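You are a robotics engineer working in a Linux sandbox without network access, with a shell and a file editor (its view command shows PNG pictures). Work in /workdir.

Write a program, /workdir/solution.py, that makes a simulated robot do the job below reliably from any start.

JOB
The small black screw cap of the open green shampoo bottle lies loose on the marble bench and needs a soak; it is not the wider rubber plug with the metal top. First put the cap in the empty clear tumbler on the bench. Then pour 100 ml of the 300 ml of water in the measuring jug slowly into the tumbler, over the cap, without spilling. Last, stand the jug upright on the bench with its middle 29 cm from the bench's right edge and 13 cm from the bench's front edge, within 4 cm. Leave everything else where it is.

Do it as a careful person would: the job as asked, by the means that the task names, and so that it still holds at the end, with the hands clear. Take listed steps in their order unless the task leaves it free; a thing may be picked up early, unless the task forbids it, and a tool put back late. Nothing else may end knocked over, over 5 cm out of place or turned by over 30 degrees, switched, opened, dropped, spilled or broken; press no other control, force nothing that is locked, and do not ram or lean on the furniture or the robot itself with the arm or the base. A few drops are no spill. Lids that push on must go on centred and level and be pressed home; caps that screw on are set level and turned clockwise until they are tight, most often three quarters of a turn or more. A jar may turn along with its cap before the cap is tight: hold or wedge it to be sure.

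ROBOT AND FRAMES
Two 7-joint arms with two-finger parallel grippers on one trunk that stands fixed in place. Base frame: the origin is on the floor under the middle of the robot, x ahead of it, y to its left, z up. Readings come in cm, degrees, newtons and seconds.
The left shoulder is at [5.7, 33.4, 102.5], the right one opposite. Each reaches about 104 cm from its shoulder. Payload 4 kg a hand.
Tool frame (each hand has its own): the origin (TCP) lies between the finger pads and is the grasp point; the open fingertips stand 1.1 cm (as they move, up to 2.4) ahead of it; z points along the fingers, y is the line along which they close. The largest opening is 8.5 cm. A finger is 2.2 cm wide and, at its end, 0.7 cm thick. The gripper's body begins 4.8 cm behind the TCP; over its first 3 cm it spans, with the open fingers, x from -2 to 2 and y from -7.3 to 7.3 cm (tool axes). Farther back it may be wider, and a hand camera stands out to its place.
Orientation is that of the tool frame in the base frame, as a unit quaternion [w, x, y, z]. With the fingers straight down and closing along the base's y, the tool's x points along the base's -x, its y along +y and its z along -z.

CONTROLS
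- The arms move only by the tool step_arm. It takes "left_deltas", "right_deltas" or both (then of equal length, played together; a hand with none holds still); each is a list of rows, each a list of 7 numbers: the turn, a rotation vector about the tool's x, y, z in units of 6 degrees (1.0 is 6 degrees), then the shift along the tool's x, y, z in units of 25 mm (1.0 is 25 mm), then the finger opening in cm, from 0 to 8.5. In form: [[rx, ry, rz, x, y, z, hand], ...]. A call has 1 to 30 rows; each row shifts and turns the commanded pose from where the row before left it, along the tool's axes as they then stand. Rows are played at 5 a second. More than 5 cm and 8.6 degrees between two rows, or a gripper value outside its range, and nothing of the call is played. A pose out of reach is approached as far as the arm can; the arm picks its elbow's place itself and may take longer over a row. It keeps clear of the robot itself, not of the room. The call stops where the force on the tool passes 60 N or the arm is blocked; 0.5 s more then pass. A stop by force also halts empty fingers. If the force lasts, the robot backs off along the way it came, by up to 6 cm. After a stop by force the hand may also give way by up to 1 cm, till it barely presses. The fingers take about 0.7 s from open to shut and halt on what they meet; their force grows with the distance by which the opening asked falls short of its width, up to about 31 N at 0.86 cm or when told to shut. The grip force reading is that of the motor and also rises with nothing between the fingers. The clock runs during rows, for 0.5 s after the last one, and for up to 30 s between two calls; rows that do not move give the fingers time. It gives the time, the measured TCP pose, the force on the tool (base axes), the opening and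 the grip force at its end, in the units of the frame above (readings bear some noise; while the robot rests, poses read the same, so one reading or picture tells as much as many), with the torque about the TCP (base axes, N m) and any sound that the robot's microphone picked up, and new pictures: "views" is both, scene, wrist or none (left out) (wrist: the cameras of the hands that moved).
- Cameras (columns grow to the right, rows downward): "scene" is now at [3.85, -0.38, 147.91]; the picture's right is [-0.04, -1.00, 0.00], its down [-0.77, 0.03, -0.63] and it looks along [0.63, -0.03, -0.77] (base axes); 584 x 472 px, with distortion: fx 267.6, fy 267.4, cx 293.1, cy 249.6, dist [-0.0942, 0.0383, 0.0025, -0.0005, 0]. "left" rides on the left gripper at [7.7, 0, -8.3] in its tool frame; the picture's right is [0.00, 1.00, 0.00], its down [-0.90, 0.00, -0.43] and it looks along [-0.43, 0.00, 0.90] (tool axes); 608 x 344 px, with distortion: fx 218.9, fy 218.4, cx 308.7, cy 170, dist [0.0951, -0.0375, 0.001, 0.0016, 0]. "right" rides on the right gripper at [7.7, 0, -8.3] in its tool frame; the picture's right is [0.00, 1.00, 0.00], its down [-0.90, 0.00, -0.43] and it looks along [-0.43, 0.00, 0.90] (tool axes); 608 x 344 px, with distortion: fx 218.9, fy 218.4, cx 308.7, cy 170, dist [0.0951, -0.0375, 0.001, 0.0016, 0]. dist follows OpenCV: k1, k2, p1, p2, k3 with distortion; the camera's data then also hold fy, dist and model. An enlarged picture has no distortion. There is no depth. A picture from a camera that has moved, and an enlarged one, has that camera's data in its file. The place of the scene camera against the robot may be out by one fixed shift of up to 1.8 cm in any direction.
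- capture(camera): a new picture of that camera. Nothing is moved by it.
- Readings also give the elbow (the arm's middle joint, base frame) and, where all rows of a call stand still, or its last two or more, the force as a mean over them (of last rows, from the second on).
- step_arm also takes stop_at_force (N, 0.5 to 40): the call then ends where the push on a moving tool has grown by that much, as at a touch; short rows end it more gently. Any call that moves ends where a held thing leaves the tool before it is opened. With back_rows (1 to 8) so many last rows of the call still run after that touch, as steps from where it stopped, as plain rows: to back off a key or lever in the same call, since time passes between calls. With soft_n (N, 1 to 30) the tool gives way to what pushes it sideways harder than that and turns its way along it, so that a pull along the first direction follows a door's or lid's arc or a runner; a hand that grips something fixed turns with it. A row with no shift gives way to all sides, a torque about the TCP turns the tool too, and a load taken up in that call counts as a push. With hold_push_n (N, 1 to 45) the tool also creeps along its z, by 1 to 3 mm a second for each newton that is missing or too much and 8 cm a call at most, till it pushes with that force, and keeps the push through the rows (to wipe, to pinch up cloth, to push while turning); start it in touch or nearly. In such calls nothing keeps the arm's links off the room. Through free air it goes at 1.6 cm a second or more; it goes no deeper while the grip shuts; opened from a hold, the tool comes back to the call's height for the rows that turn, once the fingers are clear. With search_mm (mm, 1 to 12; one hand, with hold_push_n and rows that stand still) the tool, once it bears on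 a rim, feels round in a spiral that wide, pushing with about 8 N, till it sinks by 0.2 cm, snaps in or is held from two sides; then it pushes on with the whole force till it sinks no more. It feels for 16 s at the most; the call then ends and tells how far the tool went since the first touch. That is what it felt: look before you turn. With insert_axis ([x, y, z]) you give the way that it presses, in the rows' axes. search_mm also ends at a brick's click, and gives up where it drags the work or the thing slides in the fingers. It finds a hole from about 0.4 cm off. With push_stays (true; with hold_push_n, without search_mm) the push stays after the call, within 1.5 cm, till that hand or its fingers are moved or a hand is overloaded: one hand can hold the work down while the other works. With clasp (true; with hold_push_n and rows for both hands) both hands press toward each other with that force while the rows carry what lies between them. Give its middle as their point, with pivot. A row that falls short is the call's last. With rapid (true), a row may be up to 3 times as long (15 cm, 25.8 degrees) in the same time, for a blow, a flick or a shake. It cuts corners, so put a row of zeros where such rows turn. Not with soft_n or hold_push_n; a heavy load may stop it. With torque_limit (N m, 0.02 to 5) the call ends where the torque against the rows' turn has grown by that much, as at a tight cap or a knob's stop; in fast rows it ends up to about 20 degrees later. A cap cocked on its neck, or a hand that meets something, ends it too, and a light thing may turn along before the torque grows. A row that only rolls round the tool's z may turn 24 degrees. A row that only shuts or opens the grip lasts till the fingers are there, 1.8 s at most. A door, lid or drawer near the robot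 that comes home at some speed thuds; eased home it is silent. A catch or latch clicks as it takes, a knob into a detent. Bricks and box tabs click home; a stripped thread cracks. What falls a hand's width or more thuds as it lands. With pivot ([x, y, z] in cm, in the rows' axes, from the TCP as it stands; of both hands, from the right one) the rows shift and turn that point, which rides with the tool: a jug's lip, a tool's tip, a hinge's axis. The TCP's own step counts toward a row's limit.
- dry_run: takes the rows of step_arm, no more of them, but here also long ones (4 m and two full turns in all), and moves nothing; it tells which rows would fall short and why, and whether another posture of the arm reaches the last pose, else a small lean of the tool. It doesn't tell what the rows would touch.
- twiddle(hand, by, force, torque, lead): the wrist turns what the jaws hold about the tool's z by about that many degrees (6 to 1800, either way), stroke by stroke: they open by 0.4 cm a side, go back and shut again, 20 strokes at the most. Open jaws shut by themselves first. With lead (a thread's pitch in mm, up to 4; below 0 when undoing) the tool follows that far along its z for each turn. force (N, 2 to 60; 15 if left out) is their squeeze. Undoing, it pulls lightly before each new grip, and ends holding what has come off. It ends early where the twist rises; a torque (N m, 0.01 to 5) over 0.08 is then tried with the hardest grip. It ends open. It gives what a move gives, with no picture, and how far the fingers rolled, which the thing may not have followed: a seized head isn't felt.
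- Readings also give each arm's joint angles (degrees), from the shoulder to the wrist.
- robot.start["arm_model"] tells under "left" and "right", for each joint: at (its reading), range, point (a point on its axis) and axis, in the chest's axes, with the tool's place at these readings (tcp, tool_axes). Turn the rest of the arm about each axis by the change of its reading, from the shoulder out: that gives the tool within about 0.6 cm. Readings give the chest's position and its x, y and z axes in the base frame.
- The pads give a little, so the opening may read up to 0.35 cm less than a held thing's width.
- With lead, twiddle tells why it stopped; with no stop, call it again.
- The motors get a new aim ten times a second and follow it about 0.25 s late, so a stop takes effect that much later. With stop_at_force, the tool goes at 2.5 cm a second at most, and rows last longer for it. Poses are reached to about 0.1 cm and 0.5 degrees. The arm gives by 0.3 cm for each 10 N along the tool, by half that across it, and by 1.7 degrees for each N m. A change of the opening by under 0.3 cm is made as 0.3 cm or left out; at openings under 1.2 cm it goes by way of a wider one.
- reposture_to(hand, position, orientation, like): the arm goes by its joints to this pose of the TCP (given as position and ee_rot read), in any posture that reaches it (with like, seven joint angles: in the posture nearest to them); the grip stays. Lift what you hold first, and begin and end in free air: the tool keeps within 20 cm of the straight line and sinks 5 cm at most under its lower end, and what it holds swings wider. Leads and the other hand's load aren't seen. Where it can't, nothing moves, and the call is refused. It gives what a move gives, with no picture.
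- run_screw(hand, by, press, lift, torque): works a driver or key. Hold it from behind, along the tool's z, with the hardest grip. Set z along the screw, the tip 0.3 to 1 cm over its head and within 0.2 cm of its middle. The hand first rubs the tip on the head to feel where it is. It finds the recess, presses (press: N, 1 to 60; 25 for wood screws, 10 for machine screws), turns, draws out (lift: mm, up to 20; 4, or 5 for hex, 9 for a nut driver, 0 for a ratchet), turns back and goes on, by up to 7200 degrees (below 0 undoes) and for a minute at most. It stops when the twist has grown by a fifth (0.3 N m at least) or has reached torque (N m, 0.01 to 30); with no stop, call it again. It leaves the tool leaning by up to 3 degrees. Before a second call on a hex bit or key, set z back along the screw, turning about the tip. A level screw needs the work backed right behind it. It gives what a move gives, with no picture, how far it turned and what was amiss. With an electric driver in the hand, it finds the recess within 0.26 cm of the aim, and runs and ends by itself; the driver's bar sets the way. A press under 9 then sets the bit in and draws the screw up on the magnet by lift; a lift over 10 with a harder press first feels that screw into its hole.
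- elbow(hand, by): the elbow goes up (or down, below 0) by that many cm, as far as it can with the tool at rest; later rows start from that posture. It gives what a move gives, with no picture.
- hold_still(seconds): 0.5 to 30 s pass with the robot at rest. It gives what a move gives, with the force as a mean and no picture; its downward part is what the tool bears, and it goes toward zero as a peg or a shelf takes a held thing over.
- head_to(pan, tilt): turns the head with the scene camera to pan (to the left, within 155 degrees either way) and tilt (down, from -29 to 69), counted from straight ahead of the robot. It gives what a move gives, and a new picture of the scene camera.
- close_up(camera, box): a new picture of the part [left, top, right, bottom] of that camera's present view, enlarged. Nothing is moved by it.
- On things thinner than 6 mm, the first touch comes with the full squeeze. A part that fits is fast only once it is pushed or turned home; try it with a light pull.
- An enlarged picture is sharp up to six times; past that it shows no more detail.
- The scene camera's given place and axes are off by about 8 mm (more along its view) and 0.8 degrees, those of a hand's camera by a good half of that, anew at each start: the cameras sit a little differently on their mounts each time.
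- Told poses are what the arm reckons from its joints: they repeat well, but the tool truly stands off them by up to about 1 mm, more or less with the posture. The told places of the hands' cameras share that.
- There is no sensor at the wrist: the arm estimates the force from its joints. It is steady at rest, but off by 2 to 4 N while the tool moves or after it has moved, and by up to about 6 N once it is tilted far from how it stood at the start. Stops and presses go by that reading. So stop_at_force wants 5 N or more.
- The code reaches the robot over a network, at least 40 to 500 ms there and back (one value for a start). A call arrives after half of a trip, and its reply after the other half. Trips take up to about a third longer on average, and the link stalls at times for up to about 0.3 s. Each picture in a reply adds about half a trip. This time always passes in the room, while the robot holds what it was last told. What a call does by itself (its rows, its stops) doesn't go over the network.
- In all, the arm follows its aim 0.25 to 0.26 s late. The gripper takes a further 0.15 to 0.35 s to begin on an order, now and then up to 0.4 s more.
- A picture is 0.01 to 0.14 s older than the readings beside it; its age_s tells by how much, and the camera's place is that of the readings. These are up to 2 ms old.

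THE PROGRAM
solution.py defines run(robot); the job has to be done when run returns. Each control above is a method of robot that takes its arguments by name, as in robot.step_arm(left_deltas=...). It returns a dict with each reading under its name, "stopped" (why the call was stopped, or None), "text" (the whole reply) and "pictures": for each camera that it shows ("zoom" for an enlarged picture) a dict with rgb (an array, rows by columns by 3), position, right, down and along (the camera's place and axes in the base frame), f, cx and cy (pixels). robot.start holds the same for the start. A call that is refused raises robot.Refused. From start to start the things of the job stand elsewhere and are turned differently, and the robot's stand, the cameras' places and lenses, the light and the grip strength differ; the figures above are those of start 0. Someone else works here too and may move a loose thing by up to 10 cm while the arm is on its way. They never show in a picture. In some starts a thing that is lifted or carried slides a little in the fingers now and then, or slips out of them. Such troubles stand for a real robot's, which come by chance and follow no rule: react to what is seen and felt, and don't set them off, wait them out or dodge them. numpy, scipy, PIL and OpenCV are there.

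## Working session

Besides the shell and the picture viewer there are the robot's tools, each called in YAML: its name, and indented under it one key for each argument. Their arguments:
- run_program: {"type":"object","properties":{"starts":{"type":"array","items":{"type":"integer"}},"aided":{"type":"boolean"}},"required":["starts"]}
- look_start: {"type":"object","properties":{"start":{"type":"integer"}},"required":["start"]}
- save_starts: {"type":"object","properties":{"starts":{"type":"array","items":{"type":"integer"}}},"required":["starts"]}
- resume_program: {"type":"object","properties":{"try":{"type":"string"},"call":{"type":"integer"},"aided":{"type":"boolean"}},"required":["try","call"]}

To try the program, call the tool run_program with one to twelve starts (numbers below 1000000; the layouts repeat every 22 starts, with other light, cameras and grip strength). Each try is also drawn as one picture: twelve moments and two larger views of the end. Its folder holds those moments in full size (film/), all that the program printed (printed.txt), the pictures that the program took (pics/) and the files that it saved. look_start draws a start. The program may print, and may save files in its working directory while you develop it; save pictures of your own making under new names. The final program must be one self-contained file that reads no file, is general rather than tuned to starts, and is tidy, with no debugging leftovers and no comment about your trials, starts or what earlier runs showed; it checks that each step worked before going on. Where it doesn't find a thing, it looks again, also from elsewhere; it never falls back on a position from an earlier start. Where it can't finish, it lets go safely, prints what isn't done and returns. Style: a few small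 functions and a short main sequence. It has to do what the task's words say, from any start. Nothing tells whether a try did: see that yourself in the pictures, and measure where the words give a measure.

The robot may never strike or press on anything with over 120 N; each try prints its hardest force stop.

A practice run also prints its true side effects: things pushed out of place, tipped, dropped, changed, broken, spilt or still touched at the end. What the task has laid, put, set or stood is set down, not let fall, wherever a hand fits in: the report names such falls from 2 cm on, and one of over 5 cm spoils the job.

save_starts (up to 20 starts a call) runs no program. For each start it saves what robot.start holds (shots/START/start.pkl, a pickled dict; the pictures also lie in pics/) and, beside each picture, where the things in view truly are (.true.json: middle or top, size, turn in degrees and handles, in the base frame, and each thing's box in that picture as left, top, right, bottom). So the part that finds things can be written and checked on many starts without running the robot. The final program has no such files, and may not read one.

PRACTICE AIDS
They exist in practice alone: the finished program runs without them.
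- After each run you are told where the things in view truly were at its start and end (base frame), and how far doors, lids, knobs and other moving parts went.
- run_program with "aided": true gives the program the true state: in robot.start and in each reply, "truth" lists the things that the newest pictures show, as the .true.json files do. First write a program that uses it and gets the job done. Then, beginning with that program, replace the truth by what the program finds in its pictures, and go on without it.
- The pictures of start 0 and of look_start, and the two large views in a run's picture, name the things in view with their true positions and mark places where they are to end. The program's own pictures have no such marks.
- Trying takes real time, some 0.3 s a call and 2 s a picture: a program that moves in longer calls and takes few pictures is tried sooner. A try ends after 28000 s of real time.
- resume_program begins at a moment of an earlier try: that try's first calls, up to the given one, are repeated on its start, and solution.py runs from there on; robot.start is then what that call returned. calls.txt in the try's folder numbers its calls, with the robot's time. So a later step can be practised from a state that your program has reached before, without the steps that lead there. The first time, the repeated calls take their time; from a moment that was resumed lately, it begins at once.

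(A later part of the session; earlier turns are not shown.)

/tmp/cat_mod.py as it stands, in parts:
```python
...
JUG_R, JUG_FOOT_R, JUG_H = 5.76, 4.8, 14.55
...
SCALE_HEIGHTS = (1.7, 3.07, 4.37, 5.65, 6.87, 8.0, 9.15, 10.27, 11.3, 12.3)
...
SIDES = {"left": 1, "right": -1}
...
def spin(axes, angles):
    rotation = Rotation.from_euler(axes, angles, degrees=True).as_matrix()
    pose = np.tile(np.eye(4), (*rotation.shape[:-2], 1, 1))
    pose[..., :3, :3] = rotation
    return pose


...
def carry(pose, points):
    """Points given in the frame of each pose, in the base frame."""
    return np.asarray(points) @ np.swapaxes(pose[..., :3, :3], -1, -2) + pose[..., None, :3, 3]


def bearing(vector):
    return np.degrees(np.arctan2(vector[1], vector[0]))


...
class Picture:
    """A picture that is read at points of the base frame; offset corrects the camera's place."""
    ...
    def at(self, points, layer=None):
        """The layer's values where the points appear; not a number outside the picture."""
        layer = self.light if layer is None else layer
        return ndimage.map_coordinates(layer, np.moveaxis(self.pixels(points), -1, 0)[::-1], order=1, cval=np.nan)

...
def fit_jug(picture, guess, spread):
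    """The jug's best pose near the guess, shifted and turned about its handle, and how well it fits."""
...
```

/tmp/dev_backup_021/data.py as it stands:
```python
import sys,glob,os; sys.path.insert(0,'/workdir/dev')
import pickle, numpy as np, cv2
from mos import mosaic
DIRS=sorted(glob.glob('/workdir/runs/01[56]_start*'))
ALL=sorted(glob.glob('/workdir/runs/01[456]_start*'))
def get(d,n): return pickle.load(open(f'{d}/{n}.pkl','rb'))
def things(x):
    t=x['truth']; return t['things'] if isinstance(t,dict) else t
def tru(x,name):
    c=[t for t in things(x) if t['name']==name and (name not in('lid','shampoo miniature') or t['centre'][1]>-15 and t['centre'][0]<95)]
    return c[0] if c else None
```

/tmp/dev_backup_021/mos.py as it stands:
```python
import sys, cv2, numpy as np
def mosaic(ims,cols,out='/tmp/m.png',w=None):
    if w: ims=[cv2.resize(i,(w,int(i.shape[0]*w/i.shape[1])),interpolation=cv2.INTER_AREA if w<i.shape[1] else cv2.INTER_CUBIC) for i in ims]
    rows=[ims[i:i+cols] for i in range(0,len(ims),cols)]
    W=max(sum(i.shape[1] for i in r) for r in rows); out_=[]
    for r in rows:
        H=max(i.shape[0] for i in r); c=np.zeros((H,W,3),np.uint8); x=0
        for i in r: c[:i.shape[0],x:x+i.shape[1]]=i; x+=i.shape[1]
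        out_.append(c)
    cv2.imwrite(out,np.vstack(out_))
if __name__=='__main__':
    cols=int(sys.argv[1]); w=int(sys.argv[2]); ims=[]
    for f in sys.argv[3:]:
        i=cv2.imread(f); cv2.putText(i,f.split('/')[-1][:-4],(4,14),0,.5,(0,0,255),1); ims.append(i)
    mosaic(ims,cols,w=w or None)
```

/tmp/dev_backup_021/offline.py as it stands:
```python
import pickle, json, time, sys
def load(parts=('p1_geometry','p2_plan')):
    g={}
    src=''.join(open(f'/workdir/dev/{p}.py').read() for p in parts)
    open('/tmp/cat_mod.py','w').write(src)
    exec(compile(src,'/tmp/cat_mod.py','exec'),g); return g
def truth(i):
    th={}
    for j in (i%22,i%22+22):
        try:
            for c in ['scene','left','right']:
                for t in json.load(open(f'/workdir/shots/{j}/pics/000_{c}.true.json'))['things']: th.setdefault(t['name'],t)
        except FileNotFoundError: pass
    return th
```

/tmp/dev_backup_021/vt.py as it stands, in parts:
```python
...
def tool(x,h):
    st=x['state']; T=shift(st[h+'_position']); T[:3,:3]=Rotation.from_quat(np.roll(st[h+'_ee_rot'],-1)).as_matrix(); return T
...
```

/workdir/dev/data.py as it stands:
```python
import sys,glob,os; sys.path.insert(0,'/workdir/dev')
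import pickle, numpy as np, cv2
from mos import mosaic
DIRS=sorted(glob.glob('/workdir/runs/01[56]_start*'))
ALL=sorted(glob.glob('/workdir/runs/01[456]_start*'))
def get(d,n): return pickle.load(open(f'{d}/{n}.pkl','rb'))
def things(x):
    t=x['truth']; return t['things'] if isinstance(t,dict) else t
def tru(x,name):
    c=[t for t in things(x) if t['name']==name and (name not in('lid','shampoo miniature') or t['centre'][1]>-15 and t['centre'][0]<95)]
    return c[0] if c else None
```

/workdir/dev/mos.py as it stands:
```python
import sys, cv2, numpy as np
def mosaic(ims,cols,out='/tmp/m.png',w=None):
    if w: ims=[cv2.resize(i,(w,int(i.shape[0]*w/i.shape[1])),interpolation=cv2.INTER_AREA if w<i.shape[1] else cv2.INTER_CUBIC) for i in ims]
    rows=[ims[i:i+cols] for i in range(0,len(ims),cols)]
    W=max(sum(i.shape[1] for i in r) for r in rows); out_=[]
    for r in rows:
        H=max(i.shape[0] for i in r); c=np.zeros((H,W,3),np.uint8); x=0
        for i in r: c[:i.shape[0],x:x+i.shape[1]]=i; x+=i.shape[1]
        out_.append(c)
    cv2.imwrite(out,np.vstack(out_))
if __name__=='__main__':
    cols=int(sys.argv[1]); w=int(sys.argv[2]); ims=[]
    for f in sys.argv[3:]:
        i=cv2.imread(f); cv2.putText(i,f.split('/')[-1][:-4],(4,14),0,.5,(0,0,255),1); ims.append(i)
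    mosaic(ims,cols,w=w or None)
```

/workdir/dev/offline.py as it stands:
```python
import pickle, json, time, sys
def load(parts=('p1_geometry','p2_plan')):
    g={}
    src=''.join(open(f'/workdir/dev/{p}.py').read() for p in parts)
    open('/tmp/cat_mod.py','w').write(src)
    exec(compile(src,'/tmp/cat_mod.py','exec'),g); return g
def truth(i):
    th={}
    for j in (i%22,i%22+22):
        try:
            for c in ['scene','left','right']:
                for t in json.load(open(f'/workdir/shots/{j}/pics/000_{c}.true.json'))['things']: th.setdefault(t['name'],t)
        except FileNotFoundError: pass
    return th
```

```bash
cd /workdir && cat dev/p5_job.py; cat dev/footer.py
```

```text
# ---------------------------------------------------------------- looking round

def viewpoints(bot, panorama):
    """The head's picture, and then, as long as they are asked for, pictures from above by the hands."""
    yield panorama
    for side, heading in product(SIDES, (5, -25)):
        bot.grip(side, 8.5)
        bot.swing(side, bot.arms[side].posture(SIDES[side] * heading, 22, 62, 90))
        picture = bot.hand_picture(side)
        bot.park(side)
        yield picture


def find_vessel(bot, panorama, name, score):
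    """The place of a vessel's foot, its height too being judged by the size of its rim."""
    for picture in viewpoints(bot, panorama):
        place, _ = locate(picture, score, (80, 0, BENCH_Z), (22, 62, 0), 0.3)
        place, quality = locate(picture, score, place, (3, 2, 3), 0.2)
        if quality > 0.4:
            return place, picture
    raise Trouble(f"the {name} is not seen")


def on_bench(picture, score, place):
    return locate(picture, score, [*place[:2], BENCH_Z], (3, 2, 0), 0.2)[0][:2]


def jug_pose(picture, place):
    place, _ = locate(picture, rim_score, place, (3, 2, 3), 0.2)
    poses = shift(place) @ spin("z", np.arange(360))
    heading = np.argmax(bar_score(picture, carry(poses, HANDLE), 0.6) + scale_score(picture, poses))
    return standing(on_bench(picture, rim_score, place), heading)


def survey(bot):
    """Where the vessels and the bench's edges are, seen with both arms out of the way."""
    withdraw(bot)
    panorama = bot.panorama()
    tumbler, tumbler_picture = find_vessel(bot, panorama, "tumbler", tumbler_score)
    jug, jug_picture = find_vessel(bot, panorama, "jug", rim_score)
    if not bot.head_offset.any() and tumbler_picture is jug_picture:
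        bot.head_offset[2] = BENCH_Z - (tumbler[2] + jug[2]) / 2
        panorama.eye += bot.head_offset
    if jug_picture is panorama:
        jug_picture = bot.head_picture(jug + 7 * UP, 26)
    front = find_edge(panorama, [(66, y, BENCH_Z - 2) for y in (-45, -5)], np.array([1, 0, 0]), 14)
    right = find_edge(panorama, [(front + x, -55, BENCH_Z) for x in (1, 42)], np.array([0, 1, 0]), 14) - 0.5
    return Record(tumbler=on_bench(tumbler_picture, tumbler_score, tumbler), jug=jug_pose(jug_picture, jug),
                  front=front, right=right, goal=np.array([front + FROM_FRONT, right + FROM_RIGHT]),
                  eye=panorama.eye), panorama


def find_cap(bot, panorama, view):
    """The cap's place on the bench, or None if it lies in the tumbler."""
    middle, spans = (view.front + 15, view.right + 56, CAP_Z), (14, 55, 0)
    for picture in viewpoints(bot, panorama):
        place, quality = locate(picture, cap_score, middle, spans)
        inside, inside_quality = locate(picture, cap_score, [*view.tumbler, CAP_Z + TUMBLER_FLOOR], (3, 3, 0))
        if inside_quality > max(0.55, quality - 0.1) and np.linalg.norm(inside[:2] - view.tumbler) < 3.0:
            return None
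        if quality > 0.65 and np.linalg.norm(place[:2] - view.tumbler) > TUMBLER_R + 0.5:
            return place[:2]
    raise Trouble("the cap is not seen")


def realign(bot, view, error):
    """Correct the head camera, and what it has seen, by the error that a hand camera shows."""
    bot.head_offset[:2] += error
    for places in (view.cap, view.tumbler, view.goal, view.jug[:2, 3], view.clutter[:, :2]):
        places += error


def displacement(bot, score, place):
    """How far from the place the head sees a vessel now; zero if it is hidden."""
    picture = bot.head_picture([*place, BENCH_Z + 9], 34)
    found, quality = locate(picture, score, [*place, BENCH_Z], (11, 11, 0))
    return found[:2] - place if quality > 0.33 else np.zeros(2)


def confirm_tumbler(bot, view):
    if np.linalg.norm(displacement(bot, tumbler_score, view.tumbler)) > 1.5:
        raise Trouble("the tumbler has moved")


def confirm_vessels(bot, view):
    confirm_tumbler(bot, view)
    if np.linalg.norm(displacement(bot, rim_score, view.jug[:2, 3])) > 1.5:
        raise Trouble("the jug has moved")


# ---------------------------------------------------------------- the cap

def pick_cap(bot, view, plan):
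    side = plan.arm.side
    bot.grip(side, 4.2)
    bot.swing(side, plan.first)
    for span, height in ((4, 8), (1.2, 0)):
        found, quality = locate(bot.hand_picture(side), cap_score, [*view.cap, CAP_Z], (span, span, 0), 0.2)
        error = found[:2] - view.cap
        if quality < 0.4 or np.linalg.norm(bot.head_offset[:2] + error) > 4.5:
            raise Trouble("the cap has moved")
        realign(bot, view, error)
        confirm_vessels(bot, view)
        grasp = cap_pose(view.cap, *plan.style)
        bot.move(side, level(grasp, height) if height else grasp, speed=12)
    if not 1.3 < bot.grip(side, 0) < 2.7:
        raise Trouble("the fingers missed the cap")


def drop_cap(bot, view, side):
    """Go over the tumbler until the hand camera sees it right below, then lower the cap into it."""
    for _ in range(4):
        plan = cheapest(plan_drops([bot.here(side)], view))
        if plan is None:
            raise Trouble("the cap can't be taken to the tumbler")
        bot.move(side, level(bot.pose(side), 17), level(plan.pose, 17))
        found, quality = locate(bot.hand_picture(side), tumbler_score, [*view.tumbler, BENCH_Z], (11, 11, 0), 0.25)
        if quality < 0.25:
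            break
        error, view.tumbler = found[:2] - view.tumbler, found[:2]
        if np.linalg.norm(error) < 1.5:
            inside = shift([*error, 0]) @ plan.pose
            bot.move(side, level(inside, 14), inside, speed=8)
            bot.grip(side, 2.7)
            bot.move(side, level(inside, 22))
            return
    raise Trouble("the tumbler is not seen from above")


def move_cap(bot, view):
    plan = cheapest([plan for arm in bot.arms.values() for plan in plan_cap(arm, view)])
    if plan is None:
        raise Trouble("no hand can get at the cap")
    side = plan.arm.side
    pick_cap(bot, view, plan)
    source = bot.pose(side)
    try:
        drop_cap(bot, view, side)
    except Trouble:
        if 1.3 < bot.grip(side, 0) < 2.7:
            bot.move(side, level(bot.pose(side), 17), level(source, 17), source)
        raise
    bot.park(side)
    realign(bot, view, -displacement(bot, tumbler_score, view.tumbler))


# ---------------------------------------------------------------- the jug

def take_jug(bot, view, plan):
    side = plan.arm.side
    bot.grip(side, 3.6)
    bot.swing(side, plan.first)
    confirm_vessels(bot, view)
    bot.move(side, backed(view.jug @ plan.grip, 7))
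    confirm_vessels(bot, view)
    found, quality = fit_jug(bot.hand_picture(side), view.jug, (1, 1.3, 0.2, 0.3, 0.3, 5))
    error = (found - view.jug)[:2, 3]
    if quality < 0.35 or np.linalg.norm(error) > 3:
        raise Trouble("the jug's handle is not where it was seen")
    view.jug, plan.place = upright(found), shift([*error, 0]) @ plan.place
    bot.move(side, backed(view.jug @ plan.grip, 5), view.jug @ plan.grip, speed=8)
    if not 0.8 < bot.grip(side, 0) < 1.7:
        raise Trouble("the fingers missed the handle")


def held_jug(bot, plan):
    return bot.pose(plan.arm.side) @ np.linalg.inv(plan.grip)


def check_grip(bot, plan):
    """See how the jug sits in the fingers now, as it may have slid."""
    side = plan.arm.side
    found, quality = fit_jug(bot.hand_picture(side), held_jug(bot, plan), (0.15, 0.7, 0.7, 1.5, 1.5, 4))
    if quality > 0.3:
        plan.grip = np.linalg.inv(found) @ bot.pose(side)


def set_down(bot, plan, place, height):
    """Carry the jug to the place with its foot at that height, lower it gently and let it go."""
    side = plan.arm.side
    bot.move(side, *crossing(plan, upright(held_jug(bot, plan)), place, height)[:2], speed=12)
    check_grip(bot, plan)
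    bot.move(side, raised(place @ plan.grip, 1.2), speed=10)
    bot.follow(side, [raised(place @ plan.grip, above) for above in np.arange(1.05, -0.4, -0.15)], stop_at_force=6)
    bot.grip(side, 3.6)


def put_back(bot, view, plan):
    """Stand the jug where it came from, going over the tumbler's height if the arm can."""
    try:
        set_down(bot, plan, view.jug, 11)
    except Trouble:
        set_down(bot, plan, view.jug, 4)


def tip(bot, view, plan, tilt, rate):
    """Tip the jug along its pouring path, at so many degrees a second."""
    start = np.degrees(np.arccos(min(1, held_jug(bot, plan)[2, 2])))
    tilts = np.linspace(start, tilt, int(5 * abs(tilt - start) / rate) + 2)[1:]
    poses = [lip_pose(view.tumbler, plan.heading, angle, plan.lift) @ plan.grip for angle in tilts]
    stopped = bot.follow(plan.arm.side, poses)
    if stopped or gap(bot.pose(plan.arm.side), poses[-1]) > 0.8:
        raise Trouble(f"the jug could not be tipped: {stopped or 'the hand fell short'}")


def read_tumbler(bot, view):
    """The tumbler's place and the water in it, by the head camera."""
    picture = bot.head_picture([*view.tumbler, BENCH_Z + 5], 17)
    foot, quality = locate(picture, tumbler_score, [*view.tumbler, BENCH_Z], (2, 2, 0), 0.25)
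    if quality < 0.33:
        raise Trouble("the tumbler is not seen under the jug")
    return foot[:2], water_volume(picture, foot)


def pour_round(bot, view, plan, done):
    """Tip by small steps while the water rises, the last step by what is missing; then stop and read."""
    tilt = max(DRY_TILT + 4, done.tilt)
    aim = tilt + (WANTED_ML - done.ml) / ML_PER_DEGREE
    tip(bot, view, plan, tilt, 8)
    while tilt < min(aim, LAST_TILT):
        done.tilt = tilt = aim if aim < tilt + 1.7 else tilt + 1.4
        tip(bot, view, plan, tilt, 2.5)
        _, volume = read_tumbler(bot, view)
        if tilt < aim and (volume or not done.ml):
            done.ml = volume or 0
            aim = tilt + (WANTED_ML - AFTERFLOW_ML - done.ml) / ML_PER_DEGREE
    tip(bot, view, plan, DRY_TILT, 15)
    done.ml = read_tumbler(bot, view)[1] or (WANTED_ML if done.ml else 0)


def pour(bot, view, plan, done):
    beside = lip_pose(view.tumbler, plan.heading, 0, plan.lift)
    bot.move(plan.arm.side, *crossing(plan, view.jug, beside, plan.lift)[:2], speed=12)
    check_grip(bot, plan)
    confirm_tumbler(bot, view)
    try:
        tip(bot, view, plan, DRY_TILT, 14)
        check_grip(bot, plan)
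        view.tumbler, volume = read_tumbler(bot, view)
        done.ml = volume or done.ml
        while not poured(done):
            pour_round(bot, view, plan, done)
    except Trouble:
        view.failed_pours.append((plan.arm.side, plan.heading))
        done.tilt -= 3
        raise
    finally:
        tip(bot, view, plan, 0, 16)


def move_jug(bot, view, done):
    """Pour, if that is still to do, and stand the jug at its place; or else turn it for a better grasp."""
    arms, pouring = bot.arms.values(), not poured(done)
    plan = plan_job(arms, view, pouring)
    if plan is None or plan.cost > 55:
        turning = plan_turning(arms, view, pouring)
        if turning and (plan is None or turning.cost + 10 < plan.cost):
            plan, pouring = turning, False
    if plan is None:
        raise Trouble("no hand can get at the jug")
    take_jug(bot, view, plan)
    try:
        if pouring:
            pour(bot, view, plan, done)
        set_down(bot, plan, plan.place, plan.drop)
    except Trouble:
        put_back(bot, view, plan)
        raise


# ---------------------------------------------------------------- the job

def withdraw(bot):
    """Draw a hand that is down at the bench back along its fingers, and park both arms."""
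    for side in SIDES:
        pose = bot.pose(side)
        if bot.opening[side] == 0:
            if bot.state[f"{side}_opening"] > 0.6 and pose[2, 3] > BENCH_Z + BAR[2] + 2.5:
                bot.follow(side, [raised(pose, -depth) for depth in np.arange(0.4, pose[2, 3] - BENCH_Z - 3, 0.4)],
                           stop_at_force=6)
            bot.grip(side, 3.2)
            pose = bot.pose(side)
        if pose[2, 3] < BENCH_Z + 20:
            back = backed(pose, 7) if pose[2, 2] > -0.7 else raised(pose, 4)
            bot.move(side, back, level(back, 28))
        bot.park(side)


def poured(done):
    return done.ml >= WANTED_ML - 7 or done.tilt >= LAST_TILT


def next_step(bot, done, failed_pours):
    """Look at the bench and do the first thing that is not done."""
    view, panorama = survey(bot)
    cap = None if done.cap else find_cap(bot, panorama, view)
    done.cap = cap is None
    done.jug = np.linalg.norm(carry(view.jug, [JUG_MIDDLE])[0, :2] - view.goal) < 2.2
    view.cap = view.tumbler.copy() if done.cap else cap
    view.clutter, view.failed_pours = find_clutter(panorama, view), failed_pours
    if not done.cap:
        move_cap(bot, view)
    elif not (poured(done) and done.jug):
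        done.jug = False
        move_jug(bot, view, done)


def attempt(step, *arguments):
    try:
        step(*arguments)
    except Trouble as trouble:
        print(f"Trouble: {trouble}.")


def run(robot):
    bot, done, failed_pours = Bot(robot), Record(cap=False, ml=0.0, tilt=0.0, jug=False), []
    for _ in range(12):
        attempt(next_step, bot, done, failed_pours)
        attempt(withdraw, bot)
        if done.cap and poured(done) and done.jug:
            break
    print("The cap is in the tumbler." if done.cap else "NOT DONE: the cap is not in the tumbler.")
    print(f"{'' if abs(done.ml - WANTED_ML) < 15 else 'NOT DONE: '}{done.ml:.0f} ml have been poured.")
    print("The jug stands at its place." if done.jug else "NOT DONE: the jug is not at its place.")


# ---- DEV FOOTER
import pickle as _pk, time as _tm, os as _os
np.set_printoptions(precision=2, suppress=True, linewidth=200)
_L = open('log.txt', 'w'); _n = [0]; _T0 = _tm.time(); _B = [None]
def _log(*a): print(f'[{_B[0].state["time_s"] if _B[0] else 0:6.1f} {_tm.time()-_T0:5.0f}]', *a, file=_L, flush=True)
_call = Bot.call
def _logged(self, control, **k):
    _B[0] = self; r = _call(self, control, **k); _n[0] += 1
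    if r.get('stopped'): _log('STOP', _n[0], control, r['stopped'])
    for cam, pic in (r.get('pictures') or {}).items():
        _os.makedirs('d', exist_ok=True)
        st = {q: v for q, v in self.state.items() if q not in ('pictures', 'arm_model', 'truth')}
        _pk.dump(dict(pic=pic, state=st, truth=r.get('truth'), offset=self.head_offset.copy(), hand=dict(self.hand_offsets)), open(f'd/{_n[0]:03d}_{cam}.pkl', 'wb'))
    return r
Bot.call = _logged
def _brief(x):
    if isinstance(x, Record):
        d = {k: v for k, v in vars(x).items() if k in ('cost', 'heading', 'lift', 'drop', 'style', 'tumbler', 'goal', 'ml', 'tilt')}
        if hasattr(x, 'arm'): d['side'] = x.arm.side
        if hasattr(x, 'grip'): d['gdip'] = np.degrees(np.arcsin(-x.grip[2, 2]))
        for k in ('place', 'jug'):
            if isinstance(getattr(x, k, 0), np.ndarray): d[k] = _brief(getattr(x, k))
        return ' '.join(f'{k}={_brief(v)}' for k, v in d.items())
    if isinstance(x, np.ndarray) and x.shape == (4, 4): return f'{x[:3, 3]}@{bearing(x[:2, 0]):.0f}'
    if isinstance(x, (tuple, list)): return '(' + ', '.join(_brief(y) for y in x if not isinstance(y, (Picture, Bot))) + ')'
    if isinstance(x, float): return f'{x:.2f}'
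    return getattr(x, '__name__', None) or str(x)
def _wrap(name, args=None):
    f = globals()[name]
    def g(*a, **k):
        if args is not None and name in ('take_jug', 'pick_cap', 'set_down', 'pour'):
            _log(_n[0], '>', name, _brief([a[i] for i in args])); _pk.dump([x for x in a[1:] if not isinstance(x, Bot)] and [{q: v for q, v in vars(x).items() if q != 'arm'} if isinstance(x, Record) else x for x in a[1:]], open(f'd/{_n[0]:03d}_{name}.dat', 'wb')); return f(*a, **k)
        try: r = f(*a, **k)
        except Trouble as e: _log(_n[0], name, 'TROUBLE', e); raise
        _log(_n[0], name, _brief([a[i] for i in args or ()]), '->', _brief(r)); return r
    globals()[name] = g
for _name, _a in dict(locate=[1], fit_jug=None, survey=None, find_cap=None, realign=[2], confirm_tumbler=None, take_jug=[2], pick_cap=[2], set_down=[2, 3], pour=[], tip=[3], water_volume=None, pad_offset=None, next_step=[1], withdraw=None).items(): _wrap(_name, _a)
_cg = check_grip
def check_grip(bot, plan):
    g0 = plan.__dict__.setdefault('grip0', plan.grip); _cg(bot, plan); e = g0 @ np.linalg.inv(plan.grip)
    _log(_n[0], 'check_grip bar', carry(e, [BAR])[0] - BAR, 'yaw', round(bearing(e[:2, 0]), 1))
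_grip = Bot.grip
def _g(self, side, o): w = _grip(self, side, o); _log(_n[0], 'grip', side, o, w, self.state[side + '_ft_force']); return w
Bot.grip = _g
_FAULT = None
if _os.path.exists('/tmp/faults/list'):
    for _i, _f in enumerate(open('/tmp/faults/list').read().split()):
        try: _os.mkdir(f'/tmp/faults/{_i}'); _FAULT = _f; break
        except FileExistsError: pass
_once = set()
def _first(tag):
    if _FAULT != tag or tag in _once: return False
    _once.add(tag); _log('INJECT', tag); return True
_dc = drop_cap
def drop_cap(bot, view, side):
    if _first('drophigh'):
        p = bot.pose(side); bot.move(side, level(p, 17)); bot.call('step_arm', **{f'{side}_deltas': [[0, 0, 0, 0, 0, 0, 3.0]]}); bot.call('hold_still', seconds=1); raise Trouble('injected drop')
    if _first('droplow'):
        p = bot.pose(side); bot.move(side, raised(p, 5)); bot.call('step_arm', **{f'{side}_deltas': [[0, 0, 0, 0, 0, 0, 3.0]]}); bot.call('hold_still', seconds=1); raise Trouble('injected drop')
    if _first('capback'):
        bot.move(side, level(bot.pose(side), 17)); raise Trouble('injected put back')
    return _dc(bot, view, side)
_vp = viewpoints; _vn = [0]
def viewpoints(bot, panorama):
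    _vn[0] += 1
    g = _vp(bot, panorama)
    if (_FAULT, _vn[0]) in (('blindcap', 3), ('blindtumbler', 1), ('blindjug', 5)): _log('INJECT', _FAULT); next(g)
    yield from g
_rt = read_tumbler
def read_tumbler(bot, view):
    r = _rt(bot, view)
    if (r[1] or 0) > 40 and _first('midpour'): raise Trouble('injected mid pour')
    return r
_tip = tip
def tip(bot, view, plan, tilt, rate):
    def shot():
        if _FAULT == 'cal':
            bot.call('hold_still', seconds=5); bot.head_picture(carry(held_jug(bot, plan), [[0, 0, 7]])[0], 20); _log(_n[0], 'CAL')
    if rate == 14: _tip(bot, view, plan, 0.01, 14) if _FAULT == 'cal' else None; shot()
    _tip(bot, view, plan, tilt, rate)
    if tilt == 0: shot()
_run = run
def run(robot):
    _log('FAULT', _FAULT, _os.getcwd()); _run(robot); _log('END')
    if robot.start.get('truth'): robot.head_to(pan=150, tilt=-20)
```

```bash
cd /workdir && ls runs | tail -30; for s in 177 178 180 181 183; do grep -n "CAL\|water_volume\|FAULT" runs/022_start$s/log.txt | tr '\n' ';'; echo; done; cat dev/juglevel.py; cat dev/show.py; ls dev; ls runs/022_start177
```

```text
018_start5
019_start5
020_start136
020_start137
020_start140
020_start147
021_start154
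021_start155
021_start156
021_start157
021_start163
021_start166
021_start167
021_start168
021_start169
021_start170
021_start172
021_start173
022_start177
022_start178
022_start180
022_start181
022_start182
022_start183
022_start184
022_start186
022_start187
022_start191
022_start193
022_start196
1:[   0.0     0] FAULT cal /workdir/runs/022_start177;108:[ 147.1   356] 66 CAL;113:[ 152.1   400] 69 water_volume () -> None;117:[ 156.8   442] 72 water_volume () -> None;120:[ 158.6   473] 74 water_volume () -> None;123:[ 160.2   499] 76 water_volume () -> None;126:[ 162.6   538] 78 water_volume () -> None;129:[ 164.1   571] 80 water_volume () -> None;132:[ 166.5   630] 82 water_volume () -> 33.81;135:[ 168.2   678] 84 water_volume () -> 52.44;138:[ 169.8   715] 86 water_volume () -> 73.14;141:[ 171.4   740] 88 water_volume () -> 89.01;144:[ 173.6   759] 90 water_volume () -> 102.81;146:[ 183.7   776] 93 CAL;
1:[   0.0     0] FAULT cal /workdir/runs/022_start178;64:[  96.7   216] 46 CAL;69:[ 101.5   247] 49 water_volume () -> None;73:[ 105.9   268] 52 water_volume () -> None;76:[ 107.2   280] 54 water_volume () -> None;79:[ 108.7   293] 56 water_volume () -> None;82:[ 110.2   310] 58 water_volume () -> None;85:[ 111.5   333] 60 water_volume () -> None;88:[ 112.8   357] 62 water_volume () -> None;91:[ 114.1   386] 64 water_volume () -> 40.02;94:[ 115.6   428] 66 water_volume () -> 60.03;97:[ 116.9   466] 68 water_volume () -> 82.11;100:[ 118.0   496] 70 water_volume () -> 99.36;103:[ 119.9   535] 72 water_volume () -> 109.02;105:[ 129.6   566] 75 CAL;
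1:[   0.0     0] FAULT cal /workdir/runs/022_start180;64:[  99.7   225] 47 CAL;69:[ 105.2   254] 50 water_volume () -> None;73:[ 109.9   278] 53 water_volume () -> None;76:[ 111.2   291] 55 water_volume () -> None;79:[ 112.6   304] 57 water_volume () -> None;82:[ 113.9   318] 59 water_volume () -> None;85:[ 115.4   335] 61 water_volume () -> None;88:[ 116.9   361] 63 water_volume () -> None;91:[ 118.3   394] 65 water_volume () -> 28.98;94:[ 119.6   427] 67 water_volume () -> 53.82;97:[ 121.1   469] 69 water_volume () -> 82.80;100:[ 122.1   494] 71 water_volume () -> 93.84;103:[ 124.0   531] 73 water_volume () -> 93.84;105:[ 133.7   559] 76 CAL;
1:[   0.0     0] FAULT cal /workdir/runs/022_start181;64:[ 112.5   242] 46 CAL;69:[ 117.8   279] 49 water_volume () -> None;73:[ 122.9   303] 52 water_volume () -> None;76:[ 124.8   321] 54 water_volume () -> None;79:[ 126.9   341] 56 water_volume () -> None;82:[ 129.1   361] 58 water_volume () -> None;85:[ 131.0   382] 60 water_volume () -> None;88:[ 133.0   405] 62 water_volume () -> None;91:[ 134.9   449] 64 water_volume () -> None;94:[ 136.8   496] 66 water_volume () -> None;97:[ 139.0   549] 68 water_volume () -> 33.81;100:[ 140.9   604] 70 water_volume () -> 56.58;103:[ 143.0   664] 72 water_volume () -> 93.84;106:[ 145.8   710] 74 water_volume () -> 97.98;108:[ 156.4   734] 77 CAL;
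1:[   0.0     0] FAULT cal /workdir/runs/022_start183;64:[ 102.6   225] 46 CAL;69:[ 107.5   258] 49 water_volume () -> None;73:[ 112.2   288] 52 water_volume () -> None;76:[ 113.8   305] 54 water_volume () -> None;79:[ 115.3   326] 56 water_volume () -> None;82:[ 117.0   353] 58 water_volume () -> None;85:[ 118.7   385] 60 water_volume () -> None;88:[ 120.4   429] 62 water_volume () -> None;91:[ 122.0   473] 64 water_volume () -> 46.23;94:[ 123.5   514] 66 water_volume () -> 73.14;97:[ 125.0   557] 68 water_volume () -> 86.25;100:[ 127.2   601] 70 water_volume () -> 94.53;102:[ 137.2   663] 73 CAL;
import sys; sys.path.insert(0,'/workdir/dev')
from vt import *
import re
def level_of(f,draws=None):
    x=pickle.load(open(f,'rb')); P=Picture(x['pic'],x['offset'])
    d=P.axes.T@np.r_[(np.array(x['pic']['rgb'].shape[1::-1])/2-P.centre)/P.focal,1]; g=P.eye+d*(87-P.eye[2])/d[2]; g[2]=80
    p,q=search(lambda s:rim_score(P,s),g,(4,4,0),0.2)
    J=jug_pose(P,p); hd=bearing(J[:2,0])
    # rim centre line: per-angle ridge offsets, robust least squares for x, y, radius
    ang=np.radians(hd+np.arange(50,311,2.0)); R=JUG_R
    for it in range(3):
        C=p+np.c_[R*np.cos(ang),R*np.sin(ang),np.full(len(ang),JUG_H)]
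        n=np.cross(np.gradient(C,axis=0),C-P.eye); n/=np.linalg.norm(n,axis=1,keepdims=True)
        ds=np.arange(-.6,.601,.02); V=np.array([P.at(C+s*n) for s in ds])
        k=12; S=V[k:-k]-np.maximum(V[:-2*k],V[2*k:]); S=ndimage.gaussian_filter(S,(2,1.0)); off=ds[k:-k][np.argmax(S,0)]; w=np.clip(S.max(0),0,.1)
        A=np.c_[n[:,0],n[:,1],n[:,0]*np.cos(ang)+n[:,1]*np.sin(ang)]; ww=w.copy()
        for _ in range(8):
            s=np.linalg.lstsq(A*ww[:,None],off*ww,rcond=None)[0]; ww=w/np.sqrt(1+((A@s-off)/.03)**2)
        p=p+[s[0],s[1],0]; R+=s[2]
    b=bearing(P.eye-p); H=np.arange(2.2,5.5,0.01); out=[]
    for off in (0,180):
        turns=spin('z',b+off+np.arange(-45,46,1.5))
        wall=p+carry(turns,np.c_[4.62+0.059*H,0*H,H]); v=P.at(wall,P.colour@(-1,-.3,.6))
        st=np.median(ndimage.gaussian_filter1d(v,7,order=1),0)*(1 if off==0 else -1); out.append(H[np.nanargmax(st)])
    return out+[R]
ml=lambda h:np.interp(h,SCALE_HEIGHTS,np.arange(100,1001,100))
if __name__=='__main__':
  D=[]
  for r in sys.argv[1:]:
    zs=sorted(glob.glob(r+'/d/*_zoom.pkl')); a,b=level_of(zs[3]),level_of(zs[-1])
    told=int(re.findall(r'(\d+) ml have',open(r+'/printed.txt').read())[0]); d1=ml(a[0])-ml(b[0]); d2=ml(np.mean(a[:2]))-ml(np.mean(b[:2])); D.append((d1-told,d2-told))
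    print(r[-9:],'before',np.round(a,2),'after',np.round(b,2),'near: %.0f -> %.0f = %.0f'%(ml(a[0]),ml(b[0]),d1),'| both: %.0f'%d2,'told',told)
  print(np.mean(D,0),np.std(D,0))
import sys,glob,pickle,cv2; sys.path.insert(0,'/workdir/dev')
from mos import mosaic
ims=[]
for a in sys.argv[3:]:
    d,ns=a.split(':')
    for n in ns.split(','):
        r=range(int(n.split('-')[0]),int(n.split('-')[-1])+1)
        for k in r:
            for f in glob.glob(f'/workdir/runs/{d}/d/{k:03d}_*.pkl'):
                i=pickle.load(open(f,'rb'))['pic']['rgb'][...,::-1].copy(); cv2.putText(i,f'{d[-3:]}:{k}',(6,24),0,.8,(0,0,255),2); ims.append(i)
mosaic(ims,int(sys.argv[1]),w=int(sys.argv[2]))
__pycache__
aided.py
data.py
diag.py
footer.py
gather.py
inhand.py
juglevel.py
jugset.py
kin.py
lib0.py
liperr.py
mos.py
offline.py
p1_geometry.py
p2_plan.py
p3_robot.py
p4_vision.py
p5_job.py
plan_test.py
pourlib.py
pourstate.pkl
show.py
vt.py
calls.txt
d
film
film.png
log.txt
pics
printed.txt
solution.py
```

```bash
cd /workdir && export OMP_NUM_THREADS=1; cat dev/vt.py; python3 dev/show.py 4 500 022_start177:66,93 022_start178:46,75 022_start180:47,76 022_start181:46,77 022_start183:46,73
```

```text
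import sys; sys.path.insert(0,'/workdir/dev')
from data import *
from offline import load
import time
globals().update(load(('p1_geometry','p2_plan','p3_robot','p4_vision','p5_job')))
np.set_printoptions(precision=2,suppress=True,linewidth=170)
def stitch(tiles):
    f=np.median([t['f'] for t in tiles]); lo=np.min([(-t['cx']/t['f'],-t['cy']/t['f']) for t in tiles],0)
    hi=np.max([((t['rgb'].shape[1]-t['cx'])/t['f'],(t['rgb'].shape[0]-t['cy'])/t['f']) for t in tiles],0)
    W,H=((hi-lo)*f).astype(int); out=np.zeros((H,W,3),np.uint8); c=-lo*f
    for t in tiles:
        k=f/t['f']; M=np.array([[k,0,c[0]-k*t['cx']],[0,k,c[1]-k*t['cy']]]); cv2.warpAffine(t['rgb'],M,(W,H),out,borderMode=cv2.BORDER_TRANSPARENT)
    return {**tiles[0],'rgb':out,'f':f,'cx':c[0],'cy':c[1]}
def pano(d): return stitch([get(d,f'tile{k}')['pic'] for k in range(3)])
def tjug(x):
    j=tru(x,'measuring jug'); return standing(j['centre'],j['yaw']+180)@shift([2.45,0,0])
def draw(img,P,pts,col=(0,0,255),s=1):
    for u,v in P.pixels(np.asarray(pts).reshape(-1,3)): cv2.circle(img,(int(round((u*s+(s-1)/2)*16)),int(round((v*s+(s-1)/2)*16))),12,col,-1,cv2.LINE_AA,4)
def shifts(p):
    T=np.tile(np.eye(4),(len(p),1,1)); T[:,:3,3]=p; return T
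def tool(x,h):
    st=x['state']; T=shift(st[h+'_position']); T[:3,:3]=Rotation.from_quat(np.roll(st[h+'_ee_rot'],-1)).as_matrix(); return T
def side_of(x):
    return min(SIDES,key=lambda h:np.linalg.norm(x['pic']['position']-x['state'][h+'_position']))
```

View /tmp/m.png

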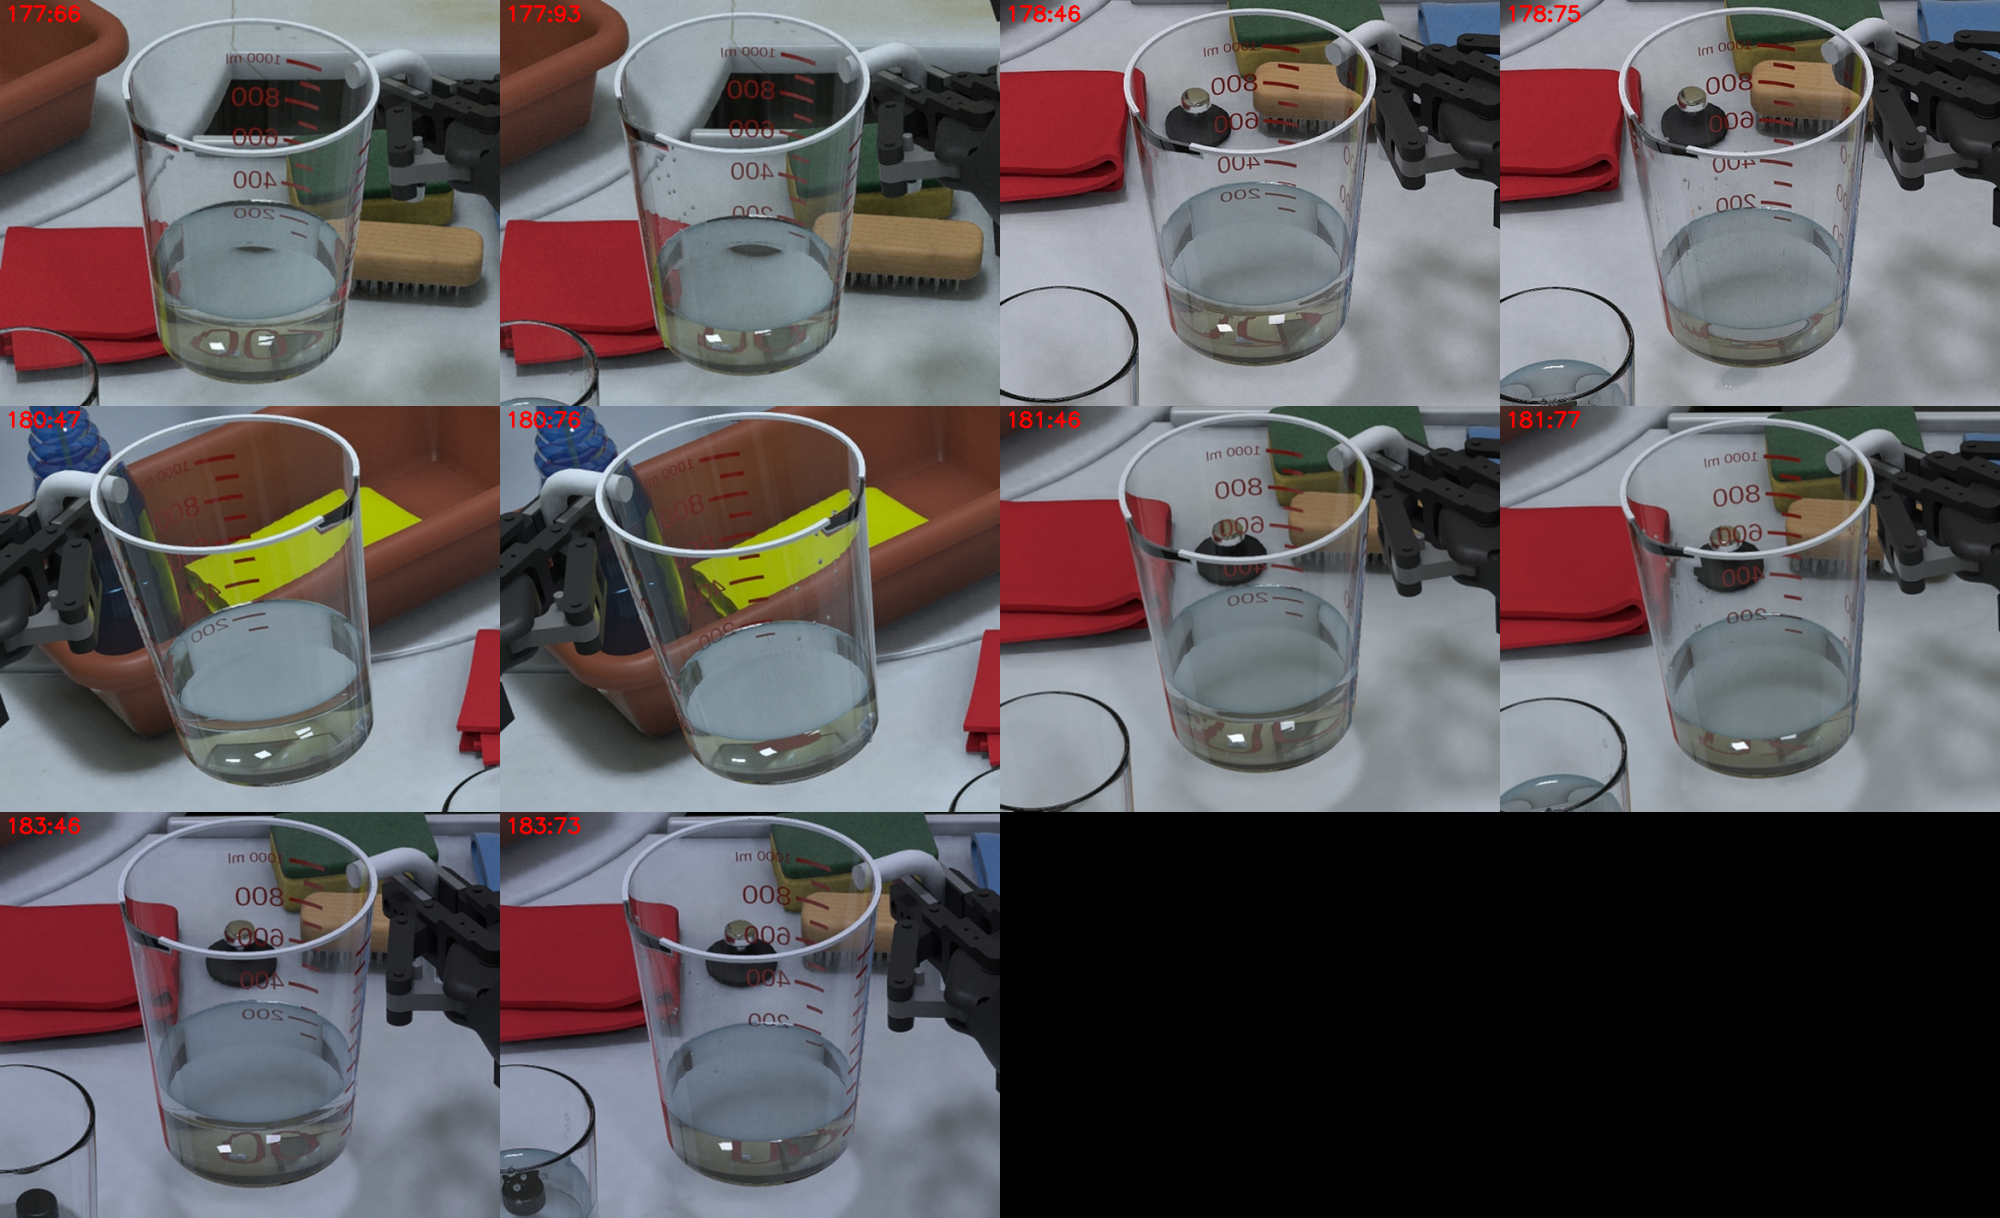

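```bash
cd /workdir && export OMP_NUM_THREADS=1; cat > /tmp/cal.py <<'E'
import sys; sys.path.insert(0,'/workdir/dev')
from vt import *
rows=[]
for s,ns,told in ((177,(66,93),102.8),(178,(46,75),109),(180,(47,76),93.8),(181,(46,77),98),(183,(46,73),94.5)):
    ims=[]
    for n in ns:
        x=pickle.load(open(f'/workdir/runs/022_start{s}/d/{n:03d}_zoom.pkl','rb')); P=Picture(x['pic'],x['offset'])
        pl=pickle.load(open(sorted(glob.glob(f'/workdir/runs/022_start{s}/d/*_pour.dat'))[-1],'rb'))[1]
        h=min(SIDES,key=lambda h:x['state'][h+'_position'][2])
        G=tool(x,h)@np.linalg.inv(pl['grip'])
        J,q=fit_jug(P,G,np.array((.8,.8,.5,1.5,1.5,4)))
        J,q=fit_jug(P,J,np.array((.3,.3,.3,1,1,1.5)))
        b=bearing(P.eye-J[:3,3])-bearing(J[:2,0])+180
        H=np.arange(6.2,1,-0.02); A=b+np.arange(60,-60,-0.25)
        pts=carry(J,carry(spin('z',A),np.c_[JUG_FOOT_R+0.059*H,0*H,H]).reshape(-1,3)).reshape(len(A),len(H),3)
        im=np.stack([P.at(pts,x['pic']['rgb'][...,c].astype(float)) for c in (2,1,0)],-1).swapaxes(0,1)
        im=np.ascontiguousarray(np.nan_to_num(im).clip(0,255).astype(np.uint8))
        for z in SCALE_HEIGHTS[:4]:
            v=int(round((6.2-z)/0.02)); cv2.line(im,(0,v),(14,v),(0,255,255),1); cv2.line(im,(466,v),(480,v),(0,255,255),1)
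        cv2.putText(im,f'{s} told {told}',(20,20),0,.6,(0,0,255),2)
        ims.append(cv2.resize(im,None,fx=1.5,fy=1.5))
        print(s,n,q,J[:3,3],J[2,:3]*57.3)
    rows.append(np.hstack(ims))
cv2.imwrite('/tmp/m.png',np.vstack(rows))
E
python3 /tmp/cal.py
```

```text
177 66 0.8242238399367691 [81.79  1.84 87.05] [ 0.19 -0.25 57.3 ]
177 93 0.8681980469258974 [81.11  2.15 87.68] [-0.08 -0.46 57.3 ]
178 46 0.7075017669092348 [78.24  2.4  83.98] [-0.23 -0.18 57.3 ]
178 75 0.7664558909160509 [78.46  2.45 83.81] [-0.5  -0.53 57.3 ]
180 47 0.6822737517493052 [76.46 23.12 91.36] [ 0.97 -0.52 57.29]
180 76 0.6835970249252832 [76.13 23.29 91.68] [-0.25  0.37 57.3 ]
181 46 0.735126018247092 [77.94  8.36 82.79] [ 0.02  0.42 57.3 ]
181 77 0.7727616950024877 [77.56  8.03 82.93] [ 1.89  2.83 57.2 ]
183 46 0.9209876066615726 [85.01  0.3  83.26] [-1.24  0.11 57.29]
183 73 0.8843472715518496 [85.02  0.12 83.33] [-1.51 -0.43 57.28]
```

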